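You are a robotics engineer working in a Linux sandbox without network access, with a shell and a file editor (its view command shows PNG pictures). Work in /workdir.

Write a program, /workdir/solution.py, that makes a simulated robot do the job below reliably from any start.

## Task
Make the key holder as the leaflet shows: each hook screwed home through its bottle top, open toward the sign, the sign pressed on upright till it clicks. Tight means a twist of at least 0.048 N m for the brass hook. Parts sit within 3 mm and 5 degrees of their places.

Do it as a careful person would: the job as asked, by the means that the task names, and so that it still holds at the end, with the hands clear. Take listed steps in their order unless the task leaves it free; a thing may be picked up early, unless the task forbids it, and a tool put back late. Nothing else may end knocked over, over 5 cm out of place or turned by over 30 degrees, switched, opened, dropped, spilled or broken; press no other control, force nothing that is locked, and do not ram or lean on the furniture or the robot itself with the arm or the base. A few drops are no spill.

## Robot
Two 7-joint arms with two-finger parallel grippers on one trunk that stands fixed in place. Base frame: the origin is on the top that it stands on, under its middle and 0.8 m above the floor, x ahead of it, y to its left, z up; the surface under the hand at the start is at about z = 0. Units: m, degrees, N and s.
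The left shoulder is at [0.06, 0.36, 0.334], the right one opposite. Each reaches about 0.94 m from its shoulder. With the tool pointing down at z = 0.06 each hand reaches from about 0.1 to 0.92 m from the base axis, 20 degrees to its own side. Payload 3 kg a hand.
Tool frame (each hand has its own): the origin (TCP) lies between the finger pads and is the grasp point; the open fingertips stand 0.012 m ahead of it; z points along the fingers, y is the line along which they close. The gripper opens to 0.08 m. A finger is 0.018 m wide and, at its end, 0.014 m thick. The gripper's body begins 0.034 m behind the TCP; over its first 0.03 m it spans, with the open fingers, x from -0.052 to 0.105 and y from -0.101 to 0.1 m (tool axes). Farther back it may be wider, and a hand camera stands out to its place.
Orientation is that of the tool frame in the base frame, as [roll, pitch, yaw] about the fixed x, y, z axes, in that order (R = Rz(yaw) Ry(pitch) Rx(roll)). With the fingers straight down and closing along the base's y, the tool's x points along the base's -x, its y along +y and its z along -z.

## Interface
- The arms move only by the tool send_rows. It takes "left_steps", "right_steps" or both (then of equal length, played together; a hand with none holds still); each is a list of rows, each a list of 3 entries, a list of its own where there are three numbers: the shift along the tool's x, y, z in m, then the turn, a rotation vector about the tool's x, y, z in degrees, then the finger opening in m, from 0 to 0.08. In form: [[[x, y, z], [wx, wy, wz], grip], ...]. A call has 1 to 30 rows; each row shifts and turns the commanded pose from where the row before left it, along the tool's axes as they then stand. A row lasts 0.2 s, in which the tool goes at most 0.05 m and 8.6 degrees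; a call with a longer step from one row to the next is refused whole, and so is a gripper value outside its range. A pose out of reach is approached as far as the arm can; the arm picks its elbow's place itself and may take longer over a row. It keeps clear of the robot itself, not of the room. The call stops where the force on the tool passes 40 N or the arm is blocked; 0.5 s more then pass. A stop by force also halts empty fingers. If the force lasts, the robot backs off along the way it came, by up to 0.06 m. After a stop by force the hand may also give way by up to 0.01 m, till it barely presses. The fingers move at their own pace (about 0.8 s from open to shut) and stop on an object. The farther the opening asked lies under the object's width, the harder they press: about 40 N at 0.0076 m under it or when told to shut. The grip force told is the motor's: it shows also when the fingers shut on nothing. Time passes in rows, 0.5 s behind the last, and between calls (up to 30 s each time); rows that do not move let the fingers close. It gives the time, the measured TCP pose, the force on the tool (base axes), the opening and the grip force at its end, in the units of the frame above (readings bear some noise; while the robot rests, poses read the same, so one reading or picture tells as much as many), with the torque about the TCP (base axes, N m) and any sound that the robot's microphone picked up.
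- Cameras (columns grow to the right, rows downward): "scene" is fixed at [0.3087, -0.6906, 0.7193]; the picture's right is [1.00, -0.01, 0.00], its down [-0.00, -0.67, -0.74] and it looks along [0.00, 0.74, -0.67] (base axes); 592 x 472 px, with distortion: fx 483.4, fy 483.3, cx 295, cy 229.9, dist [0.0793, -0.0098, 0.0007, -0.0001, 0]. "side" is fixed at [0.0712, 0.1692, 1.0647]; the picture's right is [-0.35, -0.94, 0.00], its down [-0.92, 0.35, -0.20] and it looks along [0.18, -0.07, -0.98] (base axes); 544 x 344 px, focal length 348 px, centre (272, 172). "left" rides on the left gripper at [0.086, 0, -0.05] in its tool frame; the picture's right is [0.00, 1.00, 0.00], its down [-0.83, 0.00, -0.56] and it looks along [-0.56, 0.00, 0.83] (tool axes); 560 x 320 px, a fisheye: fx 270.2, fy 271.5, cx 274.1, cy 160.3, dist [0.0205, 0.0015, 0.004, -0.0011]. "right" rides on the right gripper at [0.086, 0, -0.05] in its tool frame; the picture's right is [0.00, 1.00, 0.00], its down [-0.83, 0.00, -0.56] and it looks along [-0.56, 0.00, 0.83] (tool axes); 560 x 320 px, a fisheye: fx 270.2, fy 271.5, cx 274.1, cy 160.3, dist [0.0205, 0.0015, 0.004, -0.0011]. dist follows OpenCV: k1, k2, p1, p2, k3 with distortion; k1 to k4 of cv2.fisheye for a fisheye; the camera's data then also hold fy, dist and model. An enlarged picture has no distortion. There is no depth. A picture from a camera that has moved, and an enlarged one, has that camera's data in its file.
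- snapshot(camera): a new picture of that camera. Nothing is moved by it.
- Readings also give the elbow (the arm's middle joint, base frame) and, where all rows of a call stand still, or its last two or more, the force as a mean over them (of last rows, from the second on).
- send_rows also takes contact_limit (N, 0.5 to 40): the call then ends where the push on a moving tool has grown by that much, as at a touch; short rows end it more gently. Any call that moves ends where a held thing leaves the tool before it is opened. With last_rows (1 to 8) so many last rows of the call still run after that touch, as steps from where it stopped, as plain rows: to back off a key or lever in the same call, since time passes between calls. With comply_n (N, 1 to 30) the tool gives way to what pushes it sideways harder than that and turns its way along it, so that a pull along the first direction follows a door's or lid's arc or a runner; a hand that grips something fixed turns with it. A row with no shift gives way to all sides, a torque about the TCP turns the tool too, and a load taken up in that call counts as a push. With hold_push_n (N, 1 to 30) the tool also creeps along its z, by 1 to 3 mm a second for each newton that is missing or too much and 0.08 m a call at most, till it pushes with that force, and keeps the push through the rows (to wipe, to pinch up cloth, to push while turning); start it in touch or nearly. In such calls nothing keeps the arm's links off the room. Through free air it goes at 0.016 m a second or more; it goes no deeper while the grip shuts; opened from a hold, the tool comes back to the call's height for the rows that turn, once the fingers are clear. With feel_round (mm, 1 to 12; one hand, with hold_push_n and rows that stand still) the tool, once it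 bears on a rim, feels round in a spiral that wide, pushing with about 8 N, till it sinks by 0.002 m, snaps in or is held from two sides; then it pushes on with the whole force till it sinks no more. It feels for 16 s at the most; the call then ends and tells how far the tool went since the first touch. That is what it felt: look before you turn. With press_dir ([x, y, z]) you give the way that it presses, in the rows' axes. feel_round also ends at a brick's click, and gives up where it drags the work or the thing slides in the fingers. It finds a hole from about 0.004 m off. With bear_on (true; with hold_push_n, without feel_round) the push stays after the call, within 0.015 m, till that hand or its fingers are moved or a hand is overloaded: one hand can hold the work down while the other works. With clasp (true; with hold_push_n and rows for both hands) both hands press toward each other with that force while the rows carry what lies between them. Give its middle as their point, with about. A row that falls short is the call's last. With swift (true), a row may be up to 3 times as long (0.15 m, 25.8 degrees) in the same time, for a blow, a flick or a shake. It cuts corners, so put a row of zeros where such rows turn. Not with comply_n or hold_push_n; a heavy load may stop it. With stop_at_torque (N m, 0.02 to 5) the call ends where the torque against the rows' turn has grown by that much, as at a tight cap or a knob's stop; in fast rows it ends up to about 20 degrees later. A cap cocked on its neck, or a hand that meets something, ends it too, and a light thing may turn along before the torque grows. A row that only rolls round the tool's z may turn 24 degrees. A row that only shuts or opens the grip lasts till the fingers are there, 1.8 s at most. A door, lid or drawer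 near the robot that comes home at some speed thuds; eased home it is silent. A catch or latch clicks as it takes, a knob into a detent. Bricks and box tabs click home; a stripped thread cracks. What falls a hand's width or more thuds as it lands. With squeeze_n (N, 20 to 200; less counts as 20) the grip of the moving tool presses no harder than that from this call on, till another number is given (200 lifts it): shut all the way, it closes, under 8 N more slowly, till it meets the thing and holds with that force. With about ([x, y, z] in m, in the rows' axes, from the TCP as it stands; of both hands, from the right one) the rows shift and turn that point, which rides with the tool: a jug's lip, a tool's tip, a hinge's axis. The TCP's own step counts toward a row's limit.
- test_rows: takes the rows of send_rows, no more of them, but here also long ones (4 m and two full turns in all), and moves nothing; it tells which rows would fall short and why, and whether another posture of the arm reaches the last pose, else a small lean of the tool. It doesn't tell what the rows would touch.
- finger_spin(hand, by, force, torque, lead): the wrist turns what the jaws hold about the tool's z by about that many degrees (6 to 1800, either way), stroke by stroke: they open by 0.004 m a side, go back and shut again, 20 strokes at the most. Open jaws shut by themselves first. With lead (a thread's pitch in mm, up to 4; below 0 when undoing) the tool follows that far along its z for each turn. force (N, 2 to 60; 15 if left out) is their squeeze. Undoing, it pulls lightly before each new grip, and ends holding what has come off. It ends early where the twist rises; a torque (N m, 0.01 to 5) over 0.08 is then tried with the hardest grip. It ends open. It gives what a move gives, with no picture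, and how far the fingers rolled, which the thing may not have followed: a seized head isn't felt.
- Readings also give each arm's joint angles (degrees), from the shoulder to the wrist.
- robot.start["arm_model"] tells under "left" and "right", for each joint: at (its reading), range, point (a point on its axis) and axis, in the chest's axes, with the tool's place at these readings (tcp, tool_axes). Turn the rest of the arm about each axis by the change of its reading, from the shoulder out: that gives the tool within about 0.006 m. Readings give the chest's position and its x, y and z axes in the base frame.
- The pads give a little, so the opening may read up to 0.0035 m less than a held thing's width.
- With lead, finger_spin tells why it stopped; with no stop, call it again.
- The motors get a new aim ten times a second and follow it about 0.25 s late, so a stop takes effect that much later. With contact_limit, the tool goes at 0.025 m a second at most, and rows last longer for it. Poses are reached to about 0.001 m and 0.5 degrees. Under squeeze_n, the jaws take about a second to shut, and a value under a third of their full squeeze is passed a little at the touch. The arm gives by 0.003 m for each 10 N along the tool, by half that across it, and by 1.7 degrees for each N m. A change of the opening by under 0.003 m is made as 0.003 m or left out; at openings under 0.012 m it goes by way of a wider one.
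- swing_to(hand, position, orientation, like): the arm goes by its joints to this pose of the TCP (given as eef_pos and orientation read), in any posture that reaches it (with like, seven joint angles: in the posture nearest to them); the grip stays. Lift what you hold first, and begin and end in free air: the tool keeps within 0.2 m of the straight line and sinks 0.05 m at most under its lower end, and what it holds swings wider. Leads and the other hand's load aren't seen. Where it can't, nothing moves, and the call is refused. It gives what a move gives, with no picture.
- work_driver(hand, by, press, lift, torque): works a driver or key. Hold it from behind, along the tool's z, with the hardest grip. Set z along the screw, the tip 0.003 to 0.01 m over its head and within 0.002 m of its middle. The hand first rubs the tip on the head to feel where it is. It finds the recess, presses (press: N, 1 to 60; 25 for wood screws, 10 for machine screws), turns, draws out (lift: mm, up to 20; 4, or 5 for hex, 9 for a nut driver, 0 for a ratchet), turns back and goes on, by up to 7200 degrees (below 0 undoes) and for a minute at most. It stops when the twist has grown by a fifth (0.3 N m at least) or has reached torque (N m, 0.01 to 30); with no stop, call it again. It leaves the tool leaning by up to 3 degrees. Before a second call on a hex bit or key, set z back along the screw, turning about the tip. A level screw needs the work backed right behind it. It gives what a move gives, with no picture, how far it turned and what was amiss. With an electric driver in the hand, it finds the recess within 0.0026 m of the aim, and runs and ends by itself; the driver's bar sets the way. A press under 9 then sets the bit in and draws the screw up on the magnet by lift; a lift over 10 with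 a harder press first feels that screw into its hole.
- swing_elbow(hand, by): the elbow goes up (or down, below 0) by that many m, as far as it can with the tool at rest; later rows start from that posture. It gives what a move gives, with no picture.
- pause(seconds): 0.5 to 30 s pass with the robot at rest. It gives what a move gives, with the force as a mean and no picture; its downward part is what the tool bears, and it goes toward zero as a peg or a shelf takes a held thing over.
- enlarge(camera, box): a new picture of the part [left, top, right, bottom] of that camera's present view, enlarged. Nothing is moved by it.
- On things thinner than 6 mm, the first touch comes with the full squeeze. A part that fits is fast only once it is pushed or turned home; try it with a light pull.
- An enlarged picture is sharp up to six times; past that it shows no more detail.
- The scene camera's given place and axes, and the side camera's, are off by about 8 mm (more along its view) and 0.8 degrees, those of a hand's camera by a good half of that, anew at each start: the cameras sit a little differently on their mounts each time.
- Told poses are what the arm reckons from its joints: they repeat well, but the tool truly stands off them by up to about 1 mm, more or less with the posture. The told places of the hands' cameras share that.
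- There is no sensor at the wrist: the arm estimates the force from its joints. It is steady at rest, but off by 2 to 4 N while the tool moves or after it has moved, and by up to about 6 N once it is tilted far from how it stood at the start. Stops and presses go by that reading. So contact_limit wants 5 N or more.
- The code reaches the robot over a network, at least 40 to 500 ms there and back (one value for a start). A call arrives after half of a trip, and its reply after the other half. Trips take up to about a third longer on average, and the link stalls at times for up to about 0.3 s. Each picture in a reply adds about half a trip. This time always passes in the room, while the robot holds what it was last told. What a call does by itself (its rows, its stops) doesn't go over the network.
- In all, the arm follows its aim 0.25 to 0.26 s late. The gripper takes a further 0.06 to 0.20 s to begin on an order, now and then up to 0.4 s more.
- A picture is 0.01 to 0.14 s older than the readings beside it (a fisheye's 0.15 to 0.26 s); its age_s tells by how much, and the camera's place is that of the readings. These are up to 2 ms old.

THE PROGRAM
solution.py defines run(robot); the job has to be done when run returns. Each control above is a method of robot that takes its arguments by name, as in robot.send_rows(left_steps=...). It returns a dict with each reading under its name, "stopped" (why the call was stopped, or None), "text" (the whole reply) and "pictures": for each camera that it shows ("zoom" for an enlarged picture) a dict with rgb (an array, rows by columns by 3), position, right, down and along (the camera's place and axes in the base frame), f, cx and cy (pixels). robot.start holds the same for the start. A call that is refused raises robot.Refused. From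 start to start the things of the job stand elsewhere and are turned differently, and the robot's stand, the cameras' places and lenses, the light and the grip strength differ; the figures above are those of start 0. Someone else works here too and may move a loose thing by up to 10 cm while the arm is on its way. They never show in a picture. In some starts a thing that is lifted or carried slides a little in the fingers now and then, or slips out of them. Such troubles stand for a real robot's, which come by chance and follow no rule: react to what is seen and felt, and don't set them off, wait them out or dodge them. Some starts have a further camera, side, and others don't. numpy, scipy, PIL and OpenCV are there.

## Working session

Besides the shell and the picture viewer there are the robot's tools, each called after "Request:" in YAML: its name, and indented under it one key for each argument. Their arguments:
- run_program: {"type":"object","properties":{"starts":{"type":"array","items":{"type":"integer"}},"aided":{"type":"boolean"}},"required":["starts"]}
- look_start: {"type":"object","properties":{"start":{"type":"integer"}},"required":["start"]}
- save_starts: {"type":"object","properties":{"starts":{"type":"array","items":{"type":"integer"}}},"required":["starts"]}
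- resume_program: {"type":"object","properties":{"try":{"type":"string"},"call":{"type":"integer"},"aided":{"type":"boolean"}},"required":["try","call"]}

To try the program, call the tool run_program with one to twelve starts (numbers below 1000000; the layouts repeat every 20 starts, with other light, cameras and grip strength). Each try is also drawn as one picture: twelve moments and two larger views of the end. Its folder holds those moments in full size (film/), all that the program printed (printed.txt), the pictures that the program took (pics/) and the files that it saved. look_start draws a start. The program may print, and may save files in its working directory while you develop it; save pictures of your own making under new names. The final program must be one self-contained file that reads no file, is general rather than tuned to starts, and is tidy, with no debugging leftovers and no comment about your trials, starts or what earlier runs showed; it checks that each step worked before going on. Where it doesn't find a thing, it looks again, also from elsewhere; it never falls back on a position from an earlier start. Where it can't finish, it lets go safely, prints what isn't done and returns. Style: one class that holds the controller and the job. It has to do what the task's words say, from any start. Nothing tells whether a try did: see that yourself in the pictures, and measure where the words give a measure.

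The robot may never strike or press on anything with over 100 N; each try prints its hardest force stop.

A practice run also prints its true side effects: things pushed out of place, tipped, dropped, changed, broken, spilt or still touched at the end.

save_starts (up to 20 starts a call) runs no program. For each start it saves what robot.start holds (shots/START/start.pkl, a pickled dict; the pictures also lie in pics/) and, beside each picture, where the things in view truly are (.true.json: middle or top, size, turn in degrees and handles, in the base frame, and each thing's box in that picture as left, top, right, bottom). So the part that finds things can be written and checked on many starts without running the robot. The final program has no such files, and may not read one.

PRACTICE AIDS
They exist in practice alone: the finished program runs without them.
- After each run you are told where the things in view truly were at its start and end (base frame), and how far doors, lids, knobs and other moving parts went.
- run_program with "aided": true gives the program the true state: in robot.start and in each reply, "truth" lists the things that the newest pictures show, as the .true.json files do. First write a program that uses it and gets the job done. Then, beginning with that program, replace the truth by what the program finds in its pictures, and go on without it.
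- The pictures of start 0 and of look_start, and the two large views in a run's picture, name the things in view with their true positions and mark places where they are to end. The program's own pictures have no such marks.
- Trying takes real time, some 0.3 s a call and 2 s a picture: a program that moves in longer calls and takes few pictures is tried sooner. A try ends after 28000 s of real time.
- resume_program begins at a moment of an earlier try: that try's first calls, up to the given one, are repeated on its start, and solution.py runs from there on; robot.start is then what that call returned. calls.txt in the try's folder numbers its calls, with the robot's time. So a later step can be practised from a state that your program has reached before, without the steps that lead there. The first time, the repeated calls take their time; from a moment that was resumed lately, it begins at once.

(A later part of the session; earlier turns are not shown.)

View /workdir/tmp/a.png

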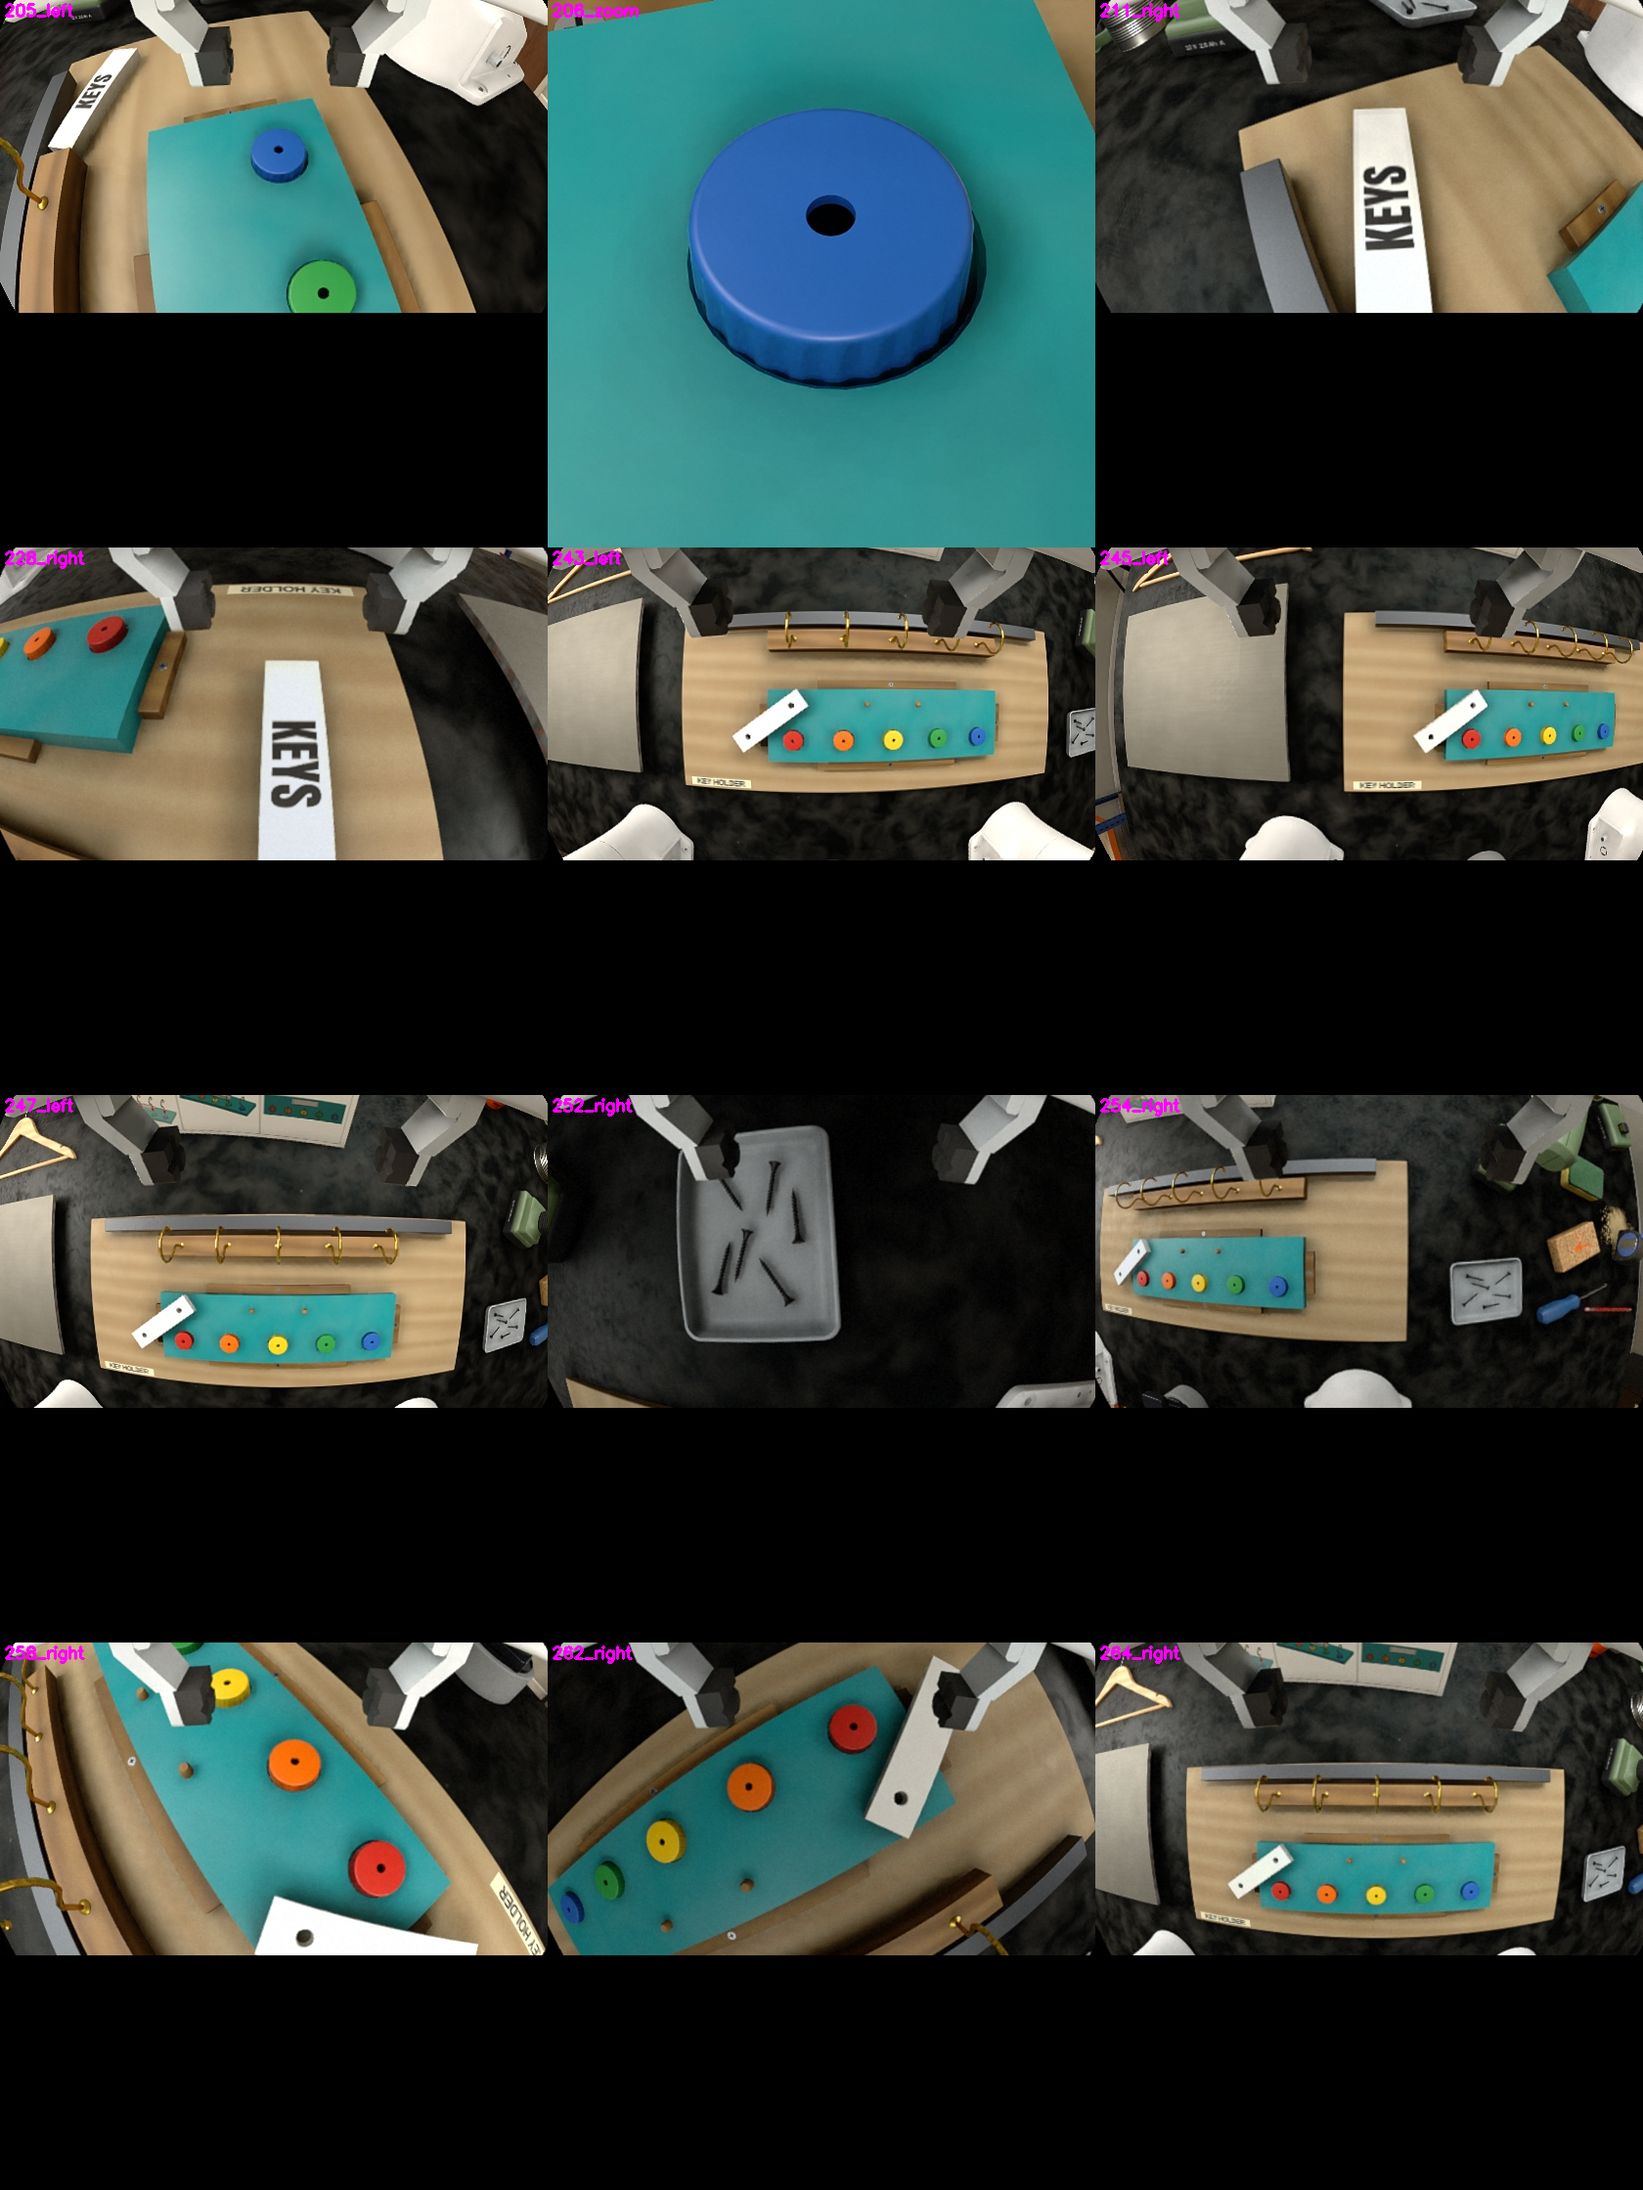

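```bash
cd /workdir; cat dev/wrap.py; cat src/g_run.py; sed -n 180,265p runs/066_start317/calls.txt | cut -c1-170; cat runs/066_start317/pics/247_left.json
```

```text
# ---------------- dev wrapper (not part of the final file) ----------------
import pickle, time, traceback
_Base = KeyHolder
np.set_printoptions(suppress=True)
class Dev(_Base):
    n = 0; refused = []
    truth = {}; told = 0
    def log(s, *a):
        t = ' '.join(['[%.0f]' % s.reading['clock']] + [str(x) for x in a])
        for x, y in (("{'stop_at_torque': 0.3}", 'T'), ("{'contact_limit': 8}", 'C'), ('array', ''), ('np.float64', ''), ('stopped in row', 'STOP')): t = t.replace(x, y)
        open('log.txt', 'a').write(t.split(' hand): the force on the tool changed')[0].split(' hand): the torque grew')[0] + '\n')
        if ('TROUBLE' in t or 'MOVED' in t) and Dev.told < 6: Dev.told += 1; print(t[:160], flush=True)
    def keep(s, kind, picture, **kw):
        Dev.n += 1
        pic = {k: v for k, v in picture.items() if k != 'rgb'}
        pic['png'] = cv2.imencode('.png', picture['rgb'])[1]
        pickle.dump(dict(kind=kind, pic=pic, hand=s.hand, width=s.width(), plaque=s.plaque, parts=dict(s.parts), held=s.held,
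                         done=set(s.done), err=s.mount_error[s.hand], truth=s.reading.get('truth'), **kw), open('d%03d_%s.pkl' % (Dev.n, kind), 'wb'))
        return Dev.n
    def true(s, name, near=None):
        key = {'sign': 'white sign'}.get(name, 'drilled %s top' % name if name in TOPS else 'hook' if 'hook' in name else name)
        c = [t for t in s.reading.get('truth') or [] if key in t['name'] and 'centre' in t]
        if near is not None: c.sort(key=lambda t: np.linalg.norm(np.array(t['centre'][:2]) - near[:2]))
        return c[0] if c else None
    def cmp(s, name, pose):
        if pose is None: return 'NONE truth %s' % ((s.true(name) or {}).get('centre'),)
        c = s.carry(pose, (0, 0, 0.006 if name in TOPS else 0.007)); t = s.true(name)
        out = '%s tilt %.1f' % (np.round(c * 1e3, 1), s.tilt_of(pose)) + (' yaw %.1f' % s.heading_of(pose) if name == 'sign' else '')
        if t: out += ' err %s ttilt %s' % (np.round((c - t['centre']) * 1e3, 1), t['tilt']) + (' tyaw %s' % t['yaw'] if name == 'sign' else '')
        return out
    def photo(s, points=None):
        a = s.measured(s.hand); p = super().photo(points); d = np.linalg.norm((p['tool'] - a)[:3, 3])
        if d > 0.0005: s.log('  drift at photo %.1f mm' % (d * 1e3))
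        return p
    def fit(s, *a, **k):
        r = super().fit(*a, **k); s.share = r[1]; return r
    def fit_top(s, picture, colour, *a, **k):
        s.share = -1; r = super().fit_top(picture, colour, *a, **k); n = s.keep('top', picture, colour=colour, args=a, kw=k, res=r)
        s.log(' #%d top' % n, colour, 'held' if s.held else '', s.cmp(colour, r), 'share %.2f' % s.share,
              ('slid %s' % np.round(s.between(a[0], r)[:3, 3] * 1e3, 1)) if s.held and r is not None else ''); return r
    def fit_seat(s, picture, colour):
        r = super().fit_seat(picture, colour); s.keep('seat', picture, colour=colour, res=r)
        s.log('  seat', None if r is None else np.round((r - s.seat(colour))[:3, 3] * 1e3, 1), 'share %.2f' % s.share); return r
    def fit_sign(s, picture, *a):
        s.share = -1; r = super().fit_sign(picture, *a); n = s.keep('sign', picture, args=a, res=r)
        s.log(' #%d sign' % n, 'held' if s.held else '', s.cmp('sign', r), 'share %.2f' % s.share); return r
    def fit_pegs(s, picture):
        r = super().fit_pegs(picture); n = s.keep('pegs', picture, res=r)
        s.log(' #%d pegs' % n, None if r is None else (np.round((r - s.sign_place())[:3, 3] * 1e3, 1), round(s.heading_of(r), 2))); return r
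    def notice(s, picture, names):
        b = dict(s.parts); s.keep('wide', picture); r = super().notice(picture, names)
        ch = [n for n in s.parts if n not in b or s.parts[n] is not b[n]]
        for n in ch: s.log('  noticed', n, s.cmp(n, s.parts[n]))
        return r
    def calibrate(s, o):
        super().calibrate(o); e = s.mount_error[s.hand]; t = s.true('plaque')
        s.log('cal', s.hand, np.round(e[:3, 3] * 1e3, 1), np.round(s.turn_of(e), 2), 'plaque', np.round(s.plaque[:3, 3] * 1e3, 1), round(s.heading_of(s.plaque), 2))
    def first_in_reach(s, options):
        s.refused = []; r = super().first_in_reach(options)
        if s.refused or r is None: s.log('  refused %d of %d' % (len(s.refused), len(options)), s.refused[:2], 'FAILED' if r is None else '')
        return r
    def reaches(s, poses, **kw):
        ok = super().reaches(poses, **kw)
        if not ok: s.refused.append('%s %s t%.0f %s' % (s.hand[0], np.round(poses[-1][:3, 3], 3), s.tilt_of(poses[-1]), np.round(s.wrist(s.hand, poses[-1]), 2)))
        return ok
    def send(s, rows, **o):
        goal = s.aim[s.hand]
        for a, b, _ in rows: goal = goal @ s.pose(a, b)
        try: return super().send(rows, **o)
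        finally:
            r = s.reading; m = s.measured(s.hand); h = s.hand
            ex = [l for l in r['text'].split('\n') if not l.startswith(('left_', 'right_', 'chest', 'clock', 'left joints', 'right joints'))]
            if VERBOSE or r['stopped'] or 'out of reach' in r['text'] or 'heard' in r['text'] or 'contact_limit' in o or 'stop_at_torque' in o:
                s.log('   ', h[0], len(rows), o or '', 'at', np.round(m[:3, 3] * 1e3, 1), 'off', np.round((m - goal)[:3, 3] * 1e3, 1), 'F', r[h + '_wrist_force'], 'w', r[h + '_width'], 'Tz', r[h + '_torque'][2], 'hd %.1f' % s.heading_of(m), ' '.join(ex)[:200])
            s.reading.pop('heard', None); s.watch()
    def attempt(s, step, *a, **k):
        s.dump(); s.log('==', step.__name__, *a, 'call', Counted.calls); r = super().attempt(step, *a, **k); s.log('== ->', r); return r
    seen = {}
    def watch(s):
        for t in s.reading.get('truth') or []:
            if 'centre' in t and ('drilled' in t['name'] or 'sign' in t['name']):
                n = t['name'].split()[1]; c = np.array(t['centre']); b = Dev.seen.get(n); Dev.seen[n] = c
                if s.held and s.held[0] == n: Dev.seen[n] = None
                elif b is not None and np.linalg.norm(c - b) > 0.004: s.log('  MOVED', n, b, c, t['tilt'])
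    def dump(s):
        st = {k: v for k, v in s.__dict__.items() if k not in ('robot', 'survey')}; st['calls'] = Counted.calls
        st['reading'] = {k: v for k, v in s.reading.items() if k not in ('pictures', 'arm_model')}
        st['lens'] = {h: {**l, 'rgb': np.zeros_like(l['rgb'])} for h, l in s.lens.items()}
        pickle.dump(st, open('s%04d.pkl' % Counted.calls, 'wb'))
    def straighten(s):
        b = s.reading[s.hand + '_joint angles']; t = s.reading['clock']; super().straighten(); s.log(' straightened', s.hand, b, '->', s.reading[s.hand + '_joint angles'], '%.1f s' % (s.reading['clock'] - t), s.reading['stopped'], s.reading[s.hand + '_width'])
    def put_down(s): s.log(' put down'); return super().put_down()
    def slide_free(s, n): s.log(' slide free', n); return super().slide_free(n)
    def search(s, n): s.log(' search', n); return super().search(n)
    def pick_up(s, n, *a):
        super().pick_up(n, *a)
        s.log(' picked', n, s.hand, 'tilt %.0f lean %.0f' % (s.tilt_of(s.aim[s.hand]), s.tilt_of(s.held[1])), 'heading %.0f' % s.heading_of(s.aim[s.hand]), 'w', s.width())
    def note(s, t):
        s.log('TROUBLE', repr(t))
        if not isinstance(t, RuntimeError): s.log(traceback.format_exc())
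    def fit_hook(s, picture, guess, moves, slack, sunk=False):
        s.share = -1; r = super().fit_hook(picture, guess, moves, slack, sunk); n = s.keep('hook', picture, args=(guess, moves, slack, sunk), res=r)
        t = s.true('x hook', guess[:3, 3]); d = None if r is None else s.between(guess, r)
        s.log(' #%d hook' % n, 'held' if s.held else '', None if r is None else (np.round(d[:3, 3] * 1e3, 1), np.round(s.turn_of(d), 1), 'tip', np.round(s.carry(r, HOOK_TIP) * 1e3, 1), 'yaw %.1f' % s.heading_of(r)), 'share %.2f' % s.share, t and (t['centre'], t['yaw'], t['tilt'])); return r
    def trace_hook(s, name, pictures, poses, spread):
        r, score = super().trace_hook(name, pictures, poses, spread)
        ns = [s.keep('trace', p, name=name, res=r, score=score, guess=poses[0]) for p in pictures]
        c = s.carry(r, (0, 0, -0.047)); T = sorted([t for t in s.reading.get('truth') or [] if 'hook' in t['name'] and 'centre' in t], key=lambda t: np.linalg.norm(t['centre'] - c))
        s.log(' #%s trace' % ns, np.round(c * 1e3, 1), 'tilt %.0f' % np.degrees(np.arccos(r[2, 2])), 'score %.2f' % score, T and (T[0]['centre'], T[0]['tilt']),
              '' if len(poses) > 1 else ('moved', np.round(s.between(poses[0], r)[:3, 3] * 1e3), np.round(s.turn_of(s.between(poses[0], r)))))
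        return r, score
    def take_hook(s, name, grip):
        super().take_hook(name, grip); h = s.held[1]
        s.log(' took', name, s.hand, 'tool tilt %.0f hd %.0f' % (s.tilt_of(grip), s.heading_of(grip)), 'tcp in hook', np.round(np.linalg.inv(h)[:3, 3] * 1e3), 'rel %.0f' % s.tilt_of(h), 'w', s.width())
    def measure_held_hook(s, also):
        b = s.held[1]; p = super().measure_held_hook(also)
        s.log('  in hand: was', np.round(s.carry(b, HOOK_TIP) * 1e3, 1), 'now', np.round(s.carry(s.held[1], HOOK_TIP) * 1e3, 1), 'loop', np.round(s.held[1][:3, 3] * 1e3, 1)); return p
    def gauge_hook(s, levels):
        b = s.held[1]; super().gauge_hook(levels); s.log('  MISS gauged', np.round(s.carry(b, HOOK_TIP)[2] * 1e3, 1), '->', np.round(s.carry(s.held[1], HOOK_TIP)[2] * 1e3, 1))
    def rack_hole(s, p, c):
        r = super().rack_hole(p, c); s.log('  rack hole', np.round((r - s.rack_place(c)[:3, 3])[:2] * 1e3, 1)); return r
    def set_opening(s, o, **kw):
        super().set_opening(o, **kw)
        if o == 0 and kw.get('squeeze_n') == 40:
            s.log('   shut w', s.width())
            if s.width() < 0.0025 and s.measured(s.hand)[2, 3] < 0.07 and globals().get('SHOW'): s.keep('shut', s.photo(s.carry(s.measured(s.hand), s.ring(0.035, 0.01, 8))))
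    def tried(s, step, *a):
        if step.__name__ in ('put_away', 'let_down'): s.log(' --', step.__name__)
        return super().tried(step, *a)
    def grasps(s, name, pose, *a, **k):
        if globals().get('FORCE_SLIDE') and s.tilt_of(pose) > 8: return []
        W = super().grasps(name, pose, *a, **k)
        if globals().get('FORCE_FINE') and s.tilt_of(pose) > 8 and name in TOPS and not k.get('fine'): return []
        return W
    def fix_hook(s, c):
        return super().fix_hook(c) if c.split()[0] in HOOKS else True

class Counted:
    calls = 0
    def __init__(s, robot): s.r = robot; s.start = robot.start; s.Refused = robot.Refused
    def __getattr__(s, n):
        def f(**k):
            Counted.calls += 1
            return getattr(s.r, n)(**k)
        return f

def run(robot):
    robot = Counted(robot)
    if 'STATE' in globals():
        import base64, zlib
        k = Dev.__new__(Dev); st = pickle.loads(zlib.decompress(base64.b64decode(STATE))); Counted.calls = st.pop('calls'); k.__dict__.update(st); k.robot = robot
        k.__dict__.setdefault('held_aside', None); k.__dict__.setdefault('cramped', False); k.__dict__.setdefault('refusals', []); k.__dict__.setdefault('blocked_grasps', []); k.reading.update(robot.start); k.survey = lambda: True
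    else:
        k = Dev(robot)
    if 'SCRIPT' in globals(): return SCRIPT(k)
    k.run()
    # ---- The job ----

    @staticmethod
    def note(trouble):
        print(f'A step went wrong: {trouble}')

    def tried(self, step, *arguments):
        """Runs a step. Tells whether it worked."""
        try:
            return step(*arguments)
        except (RuntimeError, self.robot.Refused) as trouble:
            self.note(trouble)
            return False

    def go_on_with_holder(self):
        """Where the waiting hand holds a part, parks the empty one and makes the holder the working hand."""
        if self.held_aside:
            holder = OTHER[self.hand]
            self.park()
            self.switch_to(holder)

    def put_away(self):
        """Sets the held part where it can be taken anew: a hook in the rack, another part on a free place."""
        self.go_on_with_holder()
        name, in_hand, _ = self.held
        if not name.endswith('hook'):
            self.put_down()
        elif self.tilt_of(in_hand) < 20:
            self.rack_hook()
        elif self.loop_stands_out(in_hand):
            self.hand_over()
            self.go_on_with_holder()
            self.rack_hook()
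        else:
            self.let_down()

    def let_down(self):
        """Lowers the held part onto an end of the board, as flat as the hand can, and lets go."""
        self.go_on_with_holder()
        name, in_hand, _ = self.held
        obstacles, points, ways = self.obstacles(), self.body(GAP, self.held), []
        middle = self.carry(in_hand, HOOK_TIP / 2 * name.endswith('hook'))
        for y, heading, lean in self.combinations((-0.275, 0.275), range(0, 360, 30), LEANS):
            tool = self.downward((0, 0, 0), heading, lean)
            turned, lowest = self.carry(tool, middle), self.carry(tool, points)[:, 2].min()
            tool[:3, 3] = self.carry(self.plaque, (0.03, y, BOARD[5] + 0.004)) - (*turned[:2], lowest)
            ways += [(cost + 100 * (turned[2] - lowest), hand, poses)
                     for cost, hand, poses in self.approaches(tool, points, obstacles, True) if hand == self.hand]
        way = self.first_in_reach(ways)
        if way is None:
            raise RuntimeError(f'there is no room to let go of the {self.title(name)}')
        self.travel(way[2][1])
        self.feel_to(way[2][2], 0.002, enough=0.004)
        self.let_go(self.aim[self.hand] @ in_hand)

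    def attempt(self, step, *arguments):
        """One go at a step, once the arms are free to move and the hands empty and open. Tells whether it worked."""
        if self.cramped:
            self.tried(self.ease_out)
        for way in (self.put_away, self.put_away, self.let_down):
            if self.held or self.held_aside:
                self.tried(way)
        if self.held or self.held_aside:
            return False
        if self.hand and self.opening[self.hand] == 0:
            self.tried(self.set_opening, GAP)
        if self.hand and self.upper_arm_roll() > 35:
            self.tried(self.park)
        return self.tried(step, *arguments)

    def run(self):
        """Does the leaflet's steps in their order, going back to one that has come undone.

        A part that has had several goes in vain waits till the others of its step have had theirs.
        """
        steps = [(self.seat_top, list(TOPS)), (self.mount_sign, ['sign']),
                 (self.fix_hook, [colour + ' hook' for colour in TOPS])]
        goes = {name: 0 for _, names in steps for name in names}
        if any(self.attempt(self.survey) for _ in range(3)):
            while len(self.done) < len(goes):
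                step, names = next((step, names) for step, names in steps if not self.done.issuperset(names))
                name = min((name for name in names if name not in self.done), key=lambda name: goes[name] // IN_A_ROW)
                if goes[name] == GOES:
                    break
                goes[name] += 1
                if self.attempt(step, name):
                    self.done.add(name)
                    self.refusals = []
        clear = any(self.attempt(self.park) for _ in range(3))
        undone = [f'the {self.title(name)} is not in place' for name in goes if name not in self.done]
        undone += [] if clear else ['the hands are not clear']
        print('Not done: ' + '; '.join(undone) + '.' if undone else 'The key holder is made.')


def run(robot):
    KeyHolder(robot).run()
180 305.8 s send_rows
181 306.8 s send_rows
182 308.8 s send_rows
183 309.9 s send_rows
184 310.9 s send_rows
185 315.6 s test_rows
186 321.0 s send_rows
187 323.9 s send_rows
188 325.0 s send_rows
189 326.4 s send_rows
190 327.4 s test_rows
191 333.1 s send_rows
192 333.3 s snapshot
193 334.4 s test_rows
194 335.8 s send_rows
195 337.2 s send_rows
196 338.3 s send_rows
197 340.3 s send_rows
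198 341.4 s send_rows
199 342.4 s send_rows
200 342.7 s test_rows
201 345.2 s send_rows
202 346.4 s send_rows
203 351.5 s send_rows
204 353.1 s swing_to
205 357.4 s send_rows
206 357.5 s snapshot
207 362.2 s send_rows
208 362.3 s snapshot
209 367.8 s send_rows
210 367.9 s snapshot
211 376.5 s send_rows
212 376.7 s test_rows
213 380.4 s send_rows
214 380.5 s snapshot
215 384.4 s send_rows
216 384.5 s snapshot
217 387.9 s test_rows
218 395.1 s send_rows
219 396.1 s send_rows
220 396.2 s snapshot
221 397.3 s test_rows
222 401.8 s send_rows
223 401.9 s snapshot
224 407.5 s send_rows
225 407.6 s snapshot
226 411.3 s test_rows
227 416.0 s send_rows
228 416.1 s snapshot
229 419.4 s send_rows
230 422.1 s swing_to
231 426.4 s send_rows
232 426.5 s snapshot
233 431.0 s send_rows
234 431.2 s snapshot
235 436.9 s send_rows
236 440.8 s send_rows
237 440.9 s snapshot
238 444.8 s test_rows
239 451.3 s send_rows
240 451.4 s snapshot
241 457.6 s send_rows
242 460.9 s send_rows
243 461.1 s snapshot
244 466.8 s send_rows
245 470.6 s send_rows
246 470.8 s snapshot
247 474.5 s test_rows
248 479.4 s send_rows
249 479.6 s snapshot
250 484.8 s send_rows
251 484.9 s snapshot
252 487.7 s test_rows
253 491.6 s send_rows
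254 491.8 s snapshot
255 495.5 s send_rows
256 495.6 s snapshot
257 499.0 s test_rows
258 502.7 s send_rows
259 502.8 s snapshot
260 505.9 s send_rows
261 506.1 s snapshot
262 509.5 s test_rows
263 516.3 s send_rows
264 517.3 s send_rows
265 517.5 s snapshot
{"position": [0.415, -0.0904, 0.421], "right": [-0.0034, 1.0, -0.0016], "down": [1.0, 0.0034, -0.0007], "along": [-0.0007, -0.0016, -1.0], "f": 270.2, "cx": 274.1, "cy": 160.3, "fy": 271.5, "dist": [0.0205, 0.0015, 0.004, -0.0011], "model": "fisheye", "age_s": 0.212}
```

```bash
cd /workdir; cat src/b_control.py
```

```text
class KeyHolder:
    """The controller of the two arms and their cameras, and the job that is done with them."""

    def __init__(self, robot):
        self.robot = robot
        self.reading = dict(robot.start)
        chest = np.array(robot.start['chest position'])
        self.shoulder = {hand: chest + robot.start['arm_model'][hand]['point'][0] for hand in SIDE}
        self.uprights = np.array([chest[:2] - (0.03, 0)] + [shoulder[:2] for shoulder in self.shoulder.values()])
        self.bulk = np.vstack([self.filled(solid, 0.04) for solid in HAND + [FOREARM]])
        self.aim = {hand: self.measured(hand) for hand in SIDE}
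        self.opening = dict.fromkeys(SIDE, 0.08)
        self.lens = {hand: robot.start['pictures'][hand] for hand in SIDE}
        self.mount = {hand: self.between(self.aim[hand], self.told_camera(self.lens[hand])) for hand in SIDE}
        self.mount_error = {hand: np.eye(4) for hand in SIDE}
        self.hand = None
        self.held, self.held_aside = None, None
        self.plaque = None
        self.parts = {}
        self.done = set()
        self.vain_views, self.refusals, self.blocked_grasps = [], [], []
        self.clicked = self.cramped = False

    # ---- Geometry ----

    @staticmethod
    def pose(shift=(0, 0, 0), turn=(0, 0, 0)):
        pose = np.eye(4)
        pose[:3, :3] = Rotation.from_rotvec(np.array(turn, float), degrees=True).as_matrix()
        pose[:3, 3] = shift
        return pose

    @staticmethod
    def turn_of(pose):
        return Rotation.from_matrix(pose[:3, :3]).as_rotvec(degrees=True)

    @staticmethod
    def between(start, end):
        return np.linalg.inv(start) @ end

    @staticmethod
    def carry(pose, points):
        return np.asarray(points, float) @ pose[:3, :3].T + pose[:3, 3]

    @staticmethod
    def tilt_of(pose):
        return np.degrees(np.arccos(min(1.0, abs(pose[2, 2]))))

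    @staticmethod
    def heading_of(pose):
        return np.degrees(np.arctan2(pose[1, 0], pose[0, 0]))

    @staticmethod
    def wrapped(angle, middle=0.0):
        return (angle - middle + 180) % 360 - 180 + middle

    @staticmethod
    def ring(radius, height=0.0, count=48):
        angles = np.arange(count) * 2 * np.pi / count
        return np.c_[radius * np.cos(angles), radius * np.sin(angles), np.full(count, height)]

    @staticmethod
    def filled(solid, spacing):
        spans = [np.linspace(low, high, int(np.ceil((high - low) / spacing)) + 1)
                 for low, high in np.reshape(solid, (3, 2))]
        return np.stack(np.meshgrid(*spans), -1).reshape(-1, 3)

    @staticmethod
    def combinations(*choices):
        return np.stack(np.meshgrid(*choices), -1).reshape(-1, len(choices)).astype(float)

    def close(self, pose, other, distance, angle):
        step = self.between(pose, other)
        return np.linalg.norm(step[:3, 3]) < distance and np.linalg.norm(self.turn_of(step)) < angle

    def raised(self, pose, height):
        return self.pose(height * UP) @ pose

    def backed(self, tool, distance):
        return tool @ self.pose((0, 0, -distance))

    def downward(self, point, heading, lean=0.0):
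        """The tool pointing down at a point, its camera toward a heading, leant about its closing line."""
        return self.pose(point, heading * UP) @ self.pose(turn=(180, 0, 0)) @ self.pose(turn=(0, lean, 0))

    @staticmethod
    def swing(axis, onto=UP):
        """The shortest turn that takes the direction onto to the direction axis."""
        hinge = np.cross(onto, axis)
        sine = np.linalg.norm(hinge)
        return hinge / max(sine, 1e-9) * np.degrees(np.arctan2(sine, onto @ axis))

    # ---- Reach and room ----

    def wrist(self, hand, tool):
        """How far the wrist is from the shoulder, and the last joint's turn, for a pose of the tool."""
        along = tool[:3, 2]
        flange = tool[:3, 3] - WRIST_BACK * along - self.shoulder[hand]
        outward = flange - (flange @ along) * along
        outward /= np.linalg.norm(outward)
        turn = np.degrees(np.arctan2(-tool[:3, 0] @ np.cross(along, outward), tool[:3, 0] @ outward))
        return np.linalg.norm(flange - WRIST_ASIDE * outward), self.wrapped(turn, np.mean(WRIST_RANGE[hand]))

    def elbow_room(self, hand, tool):
        """How freely the hand moves near the robot itself: zero where it can go no nearer, one where it is free."""
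        aside = np.linalg.norm(self.carry(tool, self.bulk)[:, None, :2] - self.uprights, axis=2).min()
        return min((aside - UPRIGHT_RADIUS) / 0.02, (self.wrist(hand, tool)[0] - ARM_SPAN[0]) / 0.07)

    def strain(self, hand, tool):
        """Zero for a pose in easy reach, one at the edge of the arm's range, infinite beyond it."""
        span, turn = self.wrist(hand, tool)
        low, high = WRIST_RANGE[hand]
        spare = min(self.elbow_room(hand, tool), (ARM_SPAN[1] - span) / 0.035, (min(turn - low, high - turn) - 5) / 35)
        return max(0.0, 1 - spare) if spare >= 0 else np.inf

    def obstacles(self, but=None):
        """All that stands in the way, as frame, solid and the rounding of its upright edges."""
        found = [(np.eye(4), (-1, 2, -2, 2, -1, 0.28 if self.plaque is None else 0.0), 0.0)]
        if self.plaque is not None:
            found += [(self.plaque, solid, 0.0) for solid in [BOARD, PLAQUE] + FITTINGS + KEEP_OUT]
            found.append((self.plaque @ self.pose((LEAFLET_X, 0, 0), (0, LEAFLET_LEAN, 0)), LEAFLET, 0.0))
        if self.held_aside:
            found += [(self.aim[OTHER[self.hand]], solid, 0.0) for solid in HAND + [FOREARM]]
        for name, pose in self.parts.items():
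            if name != but and not (self.held and self.held[0] == name):
                found += [(pose, solid, rounding) for solid, rounding in self.shape(name)]
        frames = np.linalg.inv(np.array([frame for frame, _, _ in found]))
        solids = np.array([solid for _, solid, _ in found]).reshape(-1, 3, 2)
        frames[:, :3, 3] -= solids.mean(2)
        return frames, np.diff(solids)[..., 0] / 2, np.array([rounding for _, _, rounding in found])

    @staticmethod
    def shape(name):
        if name in TOPS:
            return [((-TOP_RADIUS, TOP_RADIUS, -TOP_RADIUS, TOP_RADIUS, 0.0, TOP_HEIGHT), TOP_RADIUS)]
        return [(SIGN, 0.0)] if name == 'sign' else [(HOOK_LOOP, 0.0), (HOOK_SHANK, 0.0)]

    def body(self, opening, load=None):
        """Points that fill the hand, and the part that it holds, in the tool's frame."""
        half = opening / 2
        finger = np.vstack([self.filled((-0.009, 0.009, half, half + 0.0145, -0.004, FINGERTIP), 0.006),
                            self.filled((-0.01, 0.01, half + 0.006, half + 0.027, -0.034, -0.014), 0.011)])
        points = [finger, finger * (1, -1, 1), self.filled(FOREARM, 0.04)]
        points += [self.filled(solid, 0.015) for solid in HAND]
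        if load:
            points += [self.carry(load[1], self.filled(solid, 0.012)) for solid, _ in self.shape(load[0])]
        return np.vstack(points)

    @staticmethod
    def room(pose, points, obstacles):
        """The least distance from points, given in a pose's frame, to the obstacles."""
        frames, halves, roundings = obstacles
        placed = frames @ pose
        beyond = np.abs(points @ placed[:, :3, :3].transpose(0, 2, 1) + placed[:, None, :3, 3]) - halves[:, None]
        flat = np.maximum(beyond[..., :2] + roundings[:, None, None], 0)
        aside = np.maximum(np.hypot(flat[..., 0], flat[..., 1]) - roundings[:, None], 0)
        return np.hypot(aside, np.maximum(beyond[..., 2], 0)).min()

    # ---- Motion ----

    def measured(self, hand):
        pose = self.pose(self.reading[hand + '_eef_pos'])
        pose[:3, :3] = Rotation.from_euler('xyz', self.reading[hand + '_orientation'], degrees=True).as_matrix()
        return pose

    def width(self):
        return self.reading[self.hand + '_width']

    def rows(self, poses):
        steps = [self.between(start, end) for start, end in zip([self.aim[self.hand]] + poses, poses)]
        return [[step[:3, 3].tolist(), self.turn_of(step).tolist(), self.opening[self.hand]] for step in steps]

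    def send(self, rows, **options):
        """Plays rows on the working hand. Tells whether a stop that the options ask for ended them."""
        hand = self.hand
        reply = self.robot.send_rows(**{hand + '_steps': rows}, **options)
        self.reading.update(reply)
        self.clicked |= any(sound in str(reply.get('heard')) for sound in ('snap', 'click'))
        for shift, turn, _ in rows:
            self.aim[hand] = self.aim[hand] @ self.pose(shift, turn)
        short = 'out of reach' in reply['text'] and not self.close(self.aim[hand], self.measured(hand), 0.004, 3)
        self.cramped = short or 'blocked' in str(reply['stopped'])
        if self.cramped:
            self.refusals += [(hand, self.aim[hand])] * 3
        if reply['stopped'] or short:
            self.aim[hand] = self.measured(hand)
        if self.held and self.width() < self.held[2] / 2:
            name, self.held = self.held[0], None
            if name in self.loose():
                del self.parts[name]
            raise RuntimeError(f'the {self.title(name)} left the fingers')
        if short or (reply['stopped'] and not {'contact_limit', 'stop_at_torque'} & set(options)):
            raise RuntimeError(reply['stopped'] or 'a pose was out of reach')
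        return bool(reply['stopped'])

    def follow(self, poses, **options):
        rows = self.rows(poses)
        return any(self.send(rows[first:first + 30], **options) for first in range(0, len(rows), 30))

    def line(self, start, end, pace=0.04):
        shift, turn = end[:3, 3] - start[:3, 3], self.turn_of(self.between(start, end))
        count = max(1, int(np.ceil(max(np.linalg.norm(shift) / pace, np.linalg.norm(turn) / 8.4))))
        return [self.pose(shift * share) @ start @ self.pose(turn=turn * share)
                for share in np.arange(1, count + 1) / count]

    def move(self, goal, pace=0.04, rest=0, **options):
        return self.follow(self.line(self.aim[self.hand], goal, pace) + [goal] * rest, **options)

    def settle_at(self, goal):
        """Goes to a near pose and takes out what the arm is left off it by."""
        self.move(goal, 0.02, rest=2)
        self.aim[self.hand] = self.measured(self.hand)
        if np.linalg.norm((self.aim[self.hand] - goal)[:3, 3]) > 0.3 * MM:
            self.move(goal, rest=1)

    def feel_to(self, goal, pace, enough=0.0):
        """Moves toward a goal till the tool meets something, or is near enough. Returns how far short it is left.

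        The force that the arm reckons can mimic a touch, so a touch counts only if a second go gets no farther.
        """
        short = np.inf
        while self.move(goal, pace, contact_limit=8):
            before, short = short, np.linalg.norm((self.aim[self.hand] - goal)[:3, 3])
            if short <= enough or before - short < 0.8 * MM:
                return short
        return 0.0

    def set_opening(self, opening, **options):
        self.opening[self.hand] = opening
        self.send([[[0, 0, 0], [0, 0, 0], opening]], **options)

    def sweep(self, start, goal):
        """Poses from start to goal that turn the wrist the way that it can go."""
        ends = []
        for tool in (start, goal):
            lean = self.swing(-tool[:3, 2])
            out = tool[:3, 3] - WRIST_BACK * tool[:3, 2] - self.shoulder[self.hand]
            heading = self.wrapped(self.heading_of(self.pose(turn=-lean) @ tool),
                                   np.degrees(np.arctan2(out[1], out[0])) + self.wrist(self.hand, tool)[1])
            ends.append(np.r_[tool[:3, 3], lean, heading])
        change = ends[1] - ends[0]
        count = max(1, int(np.ceil(max(np.linalg.norm(change[:3]) / 0.038, np.linalg.norm(change[3:]) / 8))))
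        return [self.pose(state[:3], state[3:6]) @ self.downward((0, 0, 0), state[6])
                for state in np.linspace(ends[0], ends[1], count + 1)]

    def arched(self, poses, direction, free):
        """The poses, each shifted in a direction till it is free, and then as far as makes them one arch."""
        needs = [next((shift for shift in np.arange(0, 0.4, 0.01) if free(self.pose(shift * direction) @ pose)), 0.0)
                 for pose in poses]
        arch = np.array(needs)
        for first in range(len(needs)):
            for last in range(first + 2, len(needs)):
                chord = np.linspace(needs[first], needs[last], last - first + 1)
                arch[first:last + 1] = np.maximum(arch[first:last + 1], chord)
        return [self.pose(shift * direction) @ pose for pose, shift in zip(poses, arch)]

    def route(self, goal):
        """Poses to the goal that bow out from the robot and arch over all obstacles."""
        hand, start = self.hand, self.aim[self.hand]
        points, obstacles = self.body(max(self.width(), self.opening[hand]), self.held), self.obstacles()
        poses = self.sweep(start, goal)
        if len(poses) > 2:
            bowed = self.arched(poses, np.array([1.0, 0, 0]), lambda pose: self.elbow_room(hand, pose) > 0.6)
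            poses = [start] + bowed[1:-1] + [goal]
        poses = self.arched(poses, UP, lambda pose: self.room(pose, points, obstacles) > 0.016)
        rise, fall = poses[0][2, 3] > start[2, 3] + MM, poses[-1][2, 3] > goal[2, 3] + MM
        poses = [start] + poses[:1] * 2 * int(rise) + poses[1:] + [poses[-1], goal] * int(fall)
        return [pose for before, after in zip(poses, poses[1:]) for pose in self.line(before, after, 0.048)]

    def reaches(self, poses, leeway=3):
        """Asks the robot whether the working hand can follow these poses; a few of the first may fall short."""
        poses = poses[::-1][::len(poses) // 28 + 1][::-1]
        text = self.robot.test_rows(**{self.hand + '_steps': self.rows(poses)})['text']
        short = re.search(r'fall short: row (?:\d+, )*(\d+)', text)
        return short is None or int(short[1]) <= min(leeway, len(poses) - 4)

    def ease_out(self):
        """Frees a hand that has come to the edge of the arm's range, by a short move up and away from that edge."""
        if not self.held and self.opening[self.hand] == 0 and self.width() > MM:
            self.set_opening(GAP)
        hand, start, self.cramped = self.hand, self.aim[self.hand], False
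        points, obstacles, ways = self.body(self.width(), self.held), self.obstacles(), []
        for shift in (-0.06 * start[:3, 2], *self.ring(0.02, 0.055, 8), *self.ring(0.05, 0.035, 8)):
            poses = self.line(start, self.pose(shift) @ start, 0.01)
            room = min(self.room(pose, points, obstacles) for pose in poses)
            ways.append((min(self.strain(hand, poses[-1]), 2) + 3 * max(0.0, 1 - room / 0.003), poses))
        for _, poses in sorted(ways, key=lambda way: way[0]):
            if self.reaches(poses, leeway=0):
                self.follow(poses, contact_limit=10)
                break

    def travel(self, goal, opening=None):
        if opening is not None:
            self.opening[self.hand] = opening
        self.follow(self.route(goal) + [goal] * 2)
        self.aim[self.hand] = self.measured(self.hand)

    def upper_arm_roll(self):
        return abs(self.reading[self.hand + '_joint angles'][2])

    def straighten(self):
        """Brings the elbow of the parked arm up again: swung aside, it stays so and gets in the other arm's way."""
        hand = self.hand
        self.reading.update(self.robot.swing_to(hand=hand, position=self.reading[hand + '_eef_pos'],
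                                                orientation=self.reading[hand + '_orientation'], like=PARK_JOINTS))
        self.aim[hand] = self.measured(hand)

    def park(self):
        if self.hand:
            place = self.shoulder[self.hand] + (PARK_OUT, PARK_ASIDE * SIDE[self.hand], 0)
            self.travel(self.downward((*place[:2], PARK_HEIGHT), 180))
            if self.upper_arm_roll() > 10:
                self.tried(self.straighten)
            self.hand = None
        return True

    def use(self, hand):
        """Makes this the working hand; the other one waits out of its way."""
        if self.hand != hand:
            self.park()
            self.hand = hand

    def switch_to(self, hand):
        """Makes this the working hand while the other one stays where it is, with what it holds."""
        self.hand, self.held, self.held_aside = hand, self.held_aside, self.held

    def setbacks(self, place):
        """For each hand, what counts against it for having been refused, or having fallen short, at a place."""
        there = [hand for hand, end in self.refusals if np.linalg.norm((end - place)[:2, 3]) < 0.05]
        return {hand: min(0.2 * there.count(hand), 2.0) for hand in SIDE}

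    def first_in_reach(self, options):
        """Of (cost, hand, poses to pass, ...) the cheapest that the robot says it can follow.

        A refusal counts against that hand's options at that place, and most against those that end in a like pose.
        """
        costs, hands = np.array([option[0] for option in options], float), np.array([option[1] for option in options])
        ends = np.reshape([option[2][-1] for option in options], (-1, 4, 4))

        def doubt(hand, refused):
            there = (hands == hand) & (np.linalg.norm((ends - refused)[:, :3, 3], axis=1) < 0.13)
            return there * (0.1 + np.maximum(0, 0.4 - np.linalg.norm(ends - refused, axis=(1, 2))))

        costs += sum(doubt(*refusal) for refusal in self.refusals)
        for _ in range(70):
            if not np.isfinite(costs).any():
                break
            best = np.argmin(costs + 0.4 * (hands != self.hand))
            _, hand, poses = options[best][:3]
            self.use(hand)
            if self.reaches(self.route(poses[0]) + list(poses[1:])):
                return options[best]
            self.refusals.append((hand, poses[-1]))
            costs += doubt(hand, poses[-1])
            costs[best] = np.inf
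        return None
```

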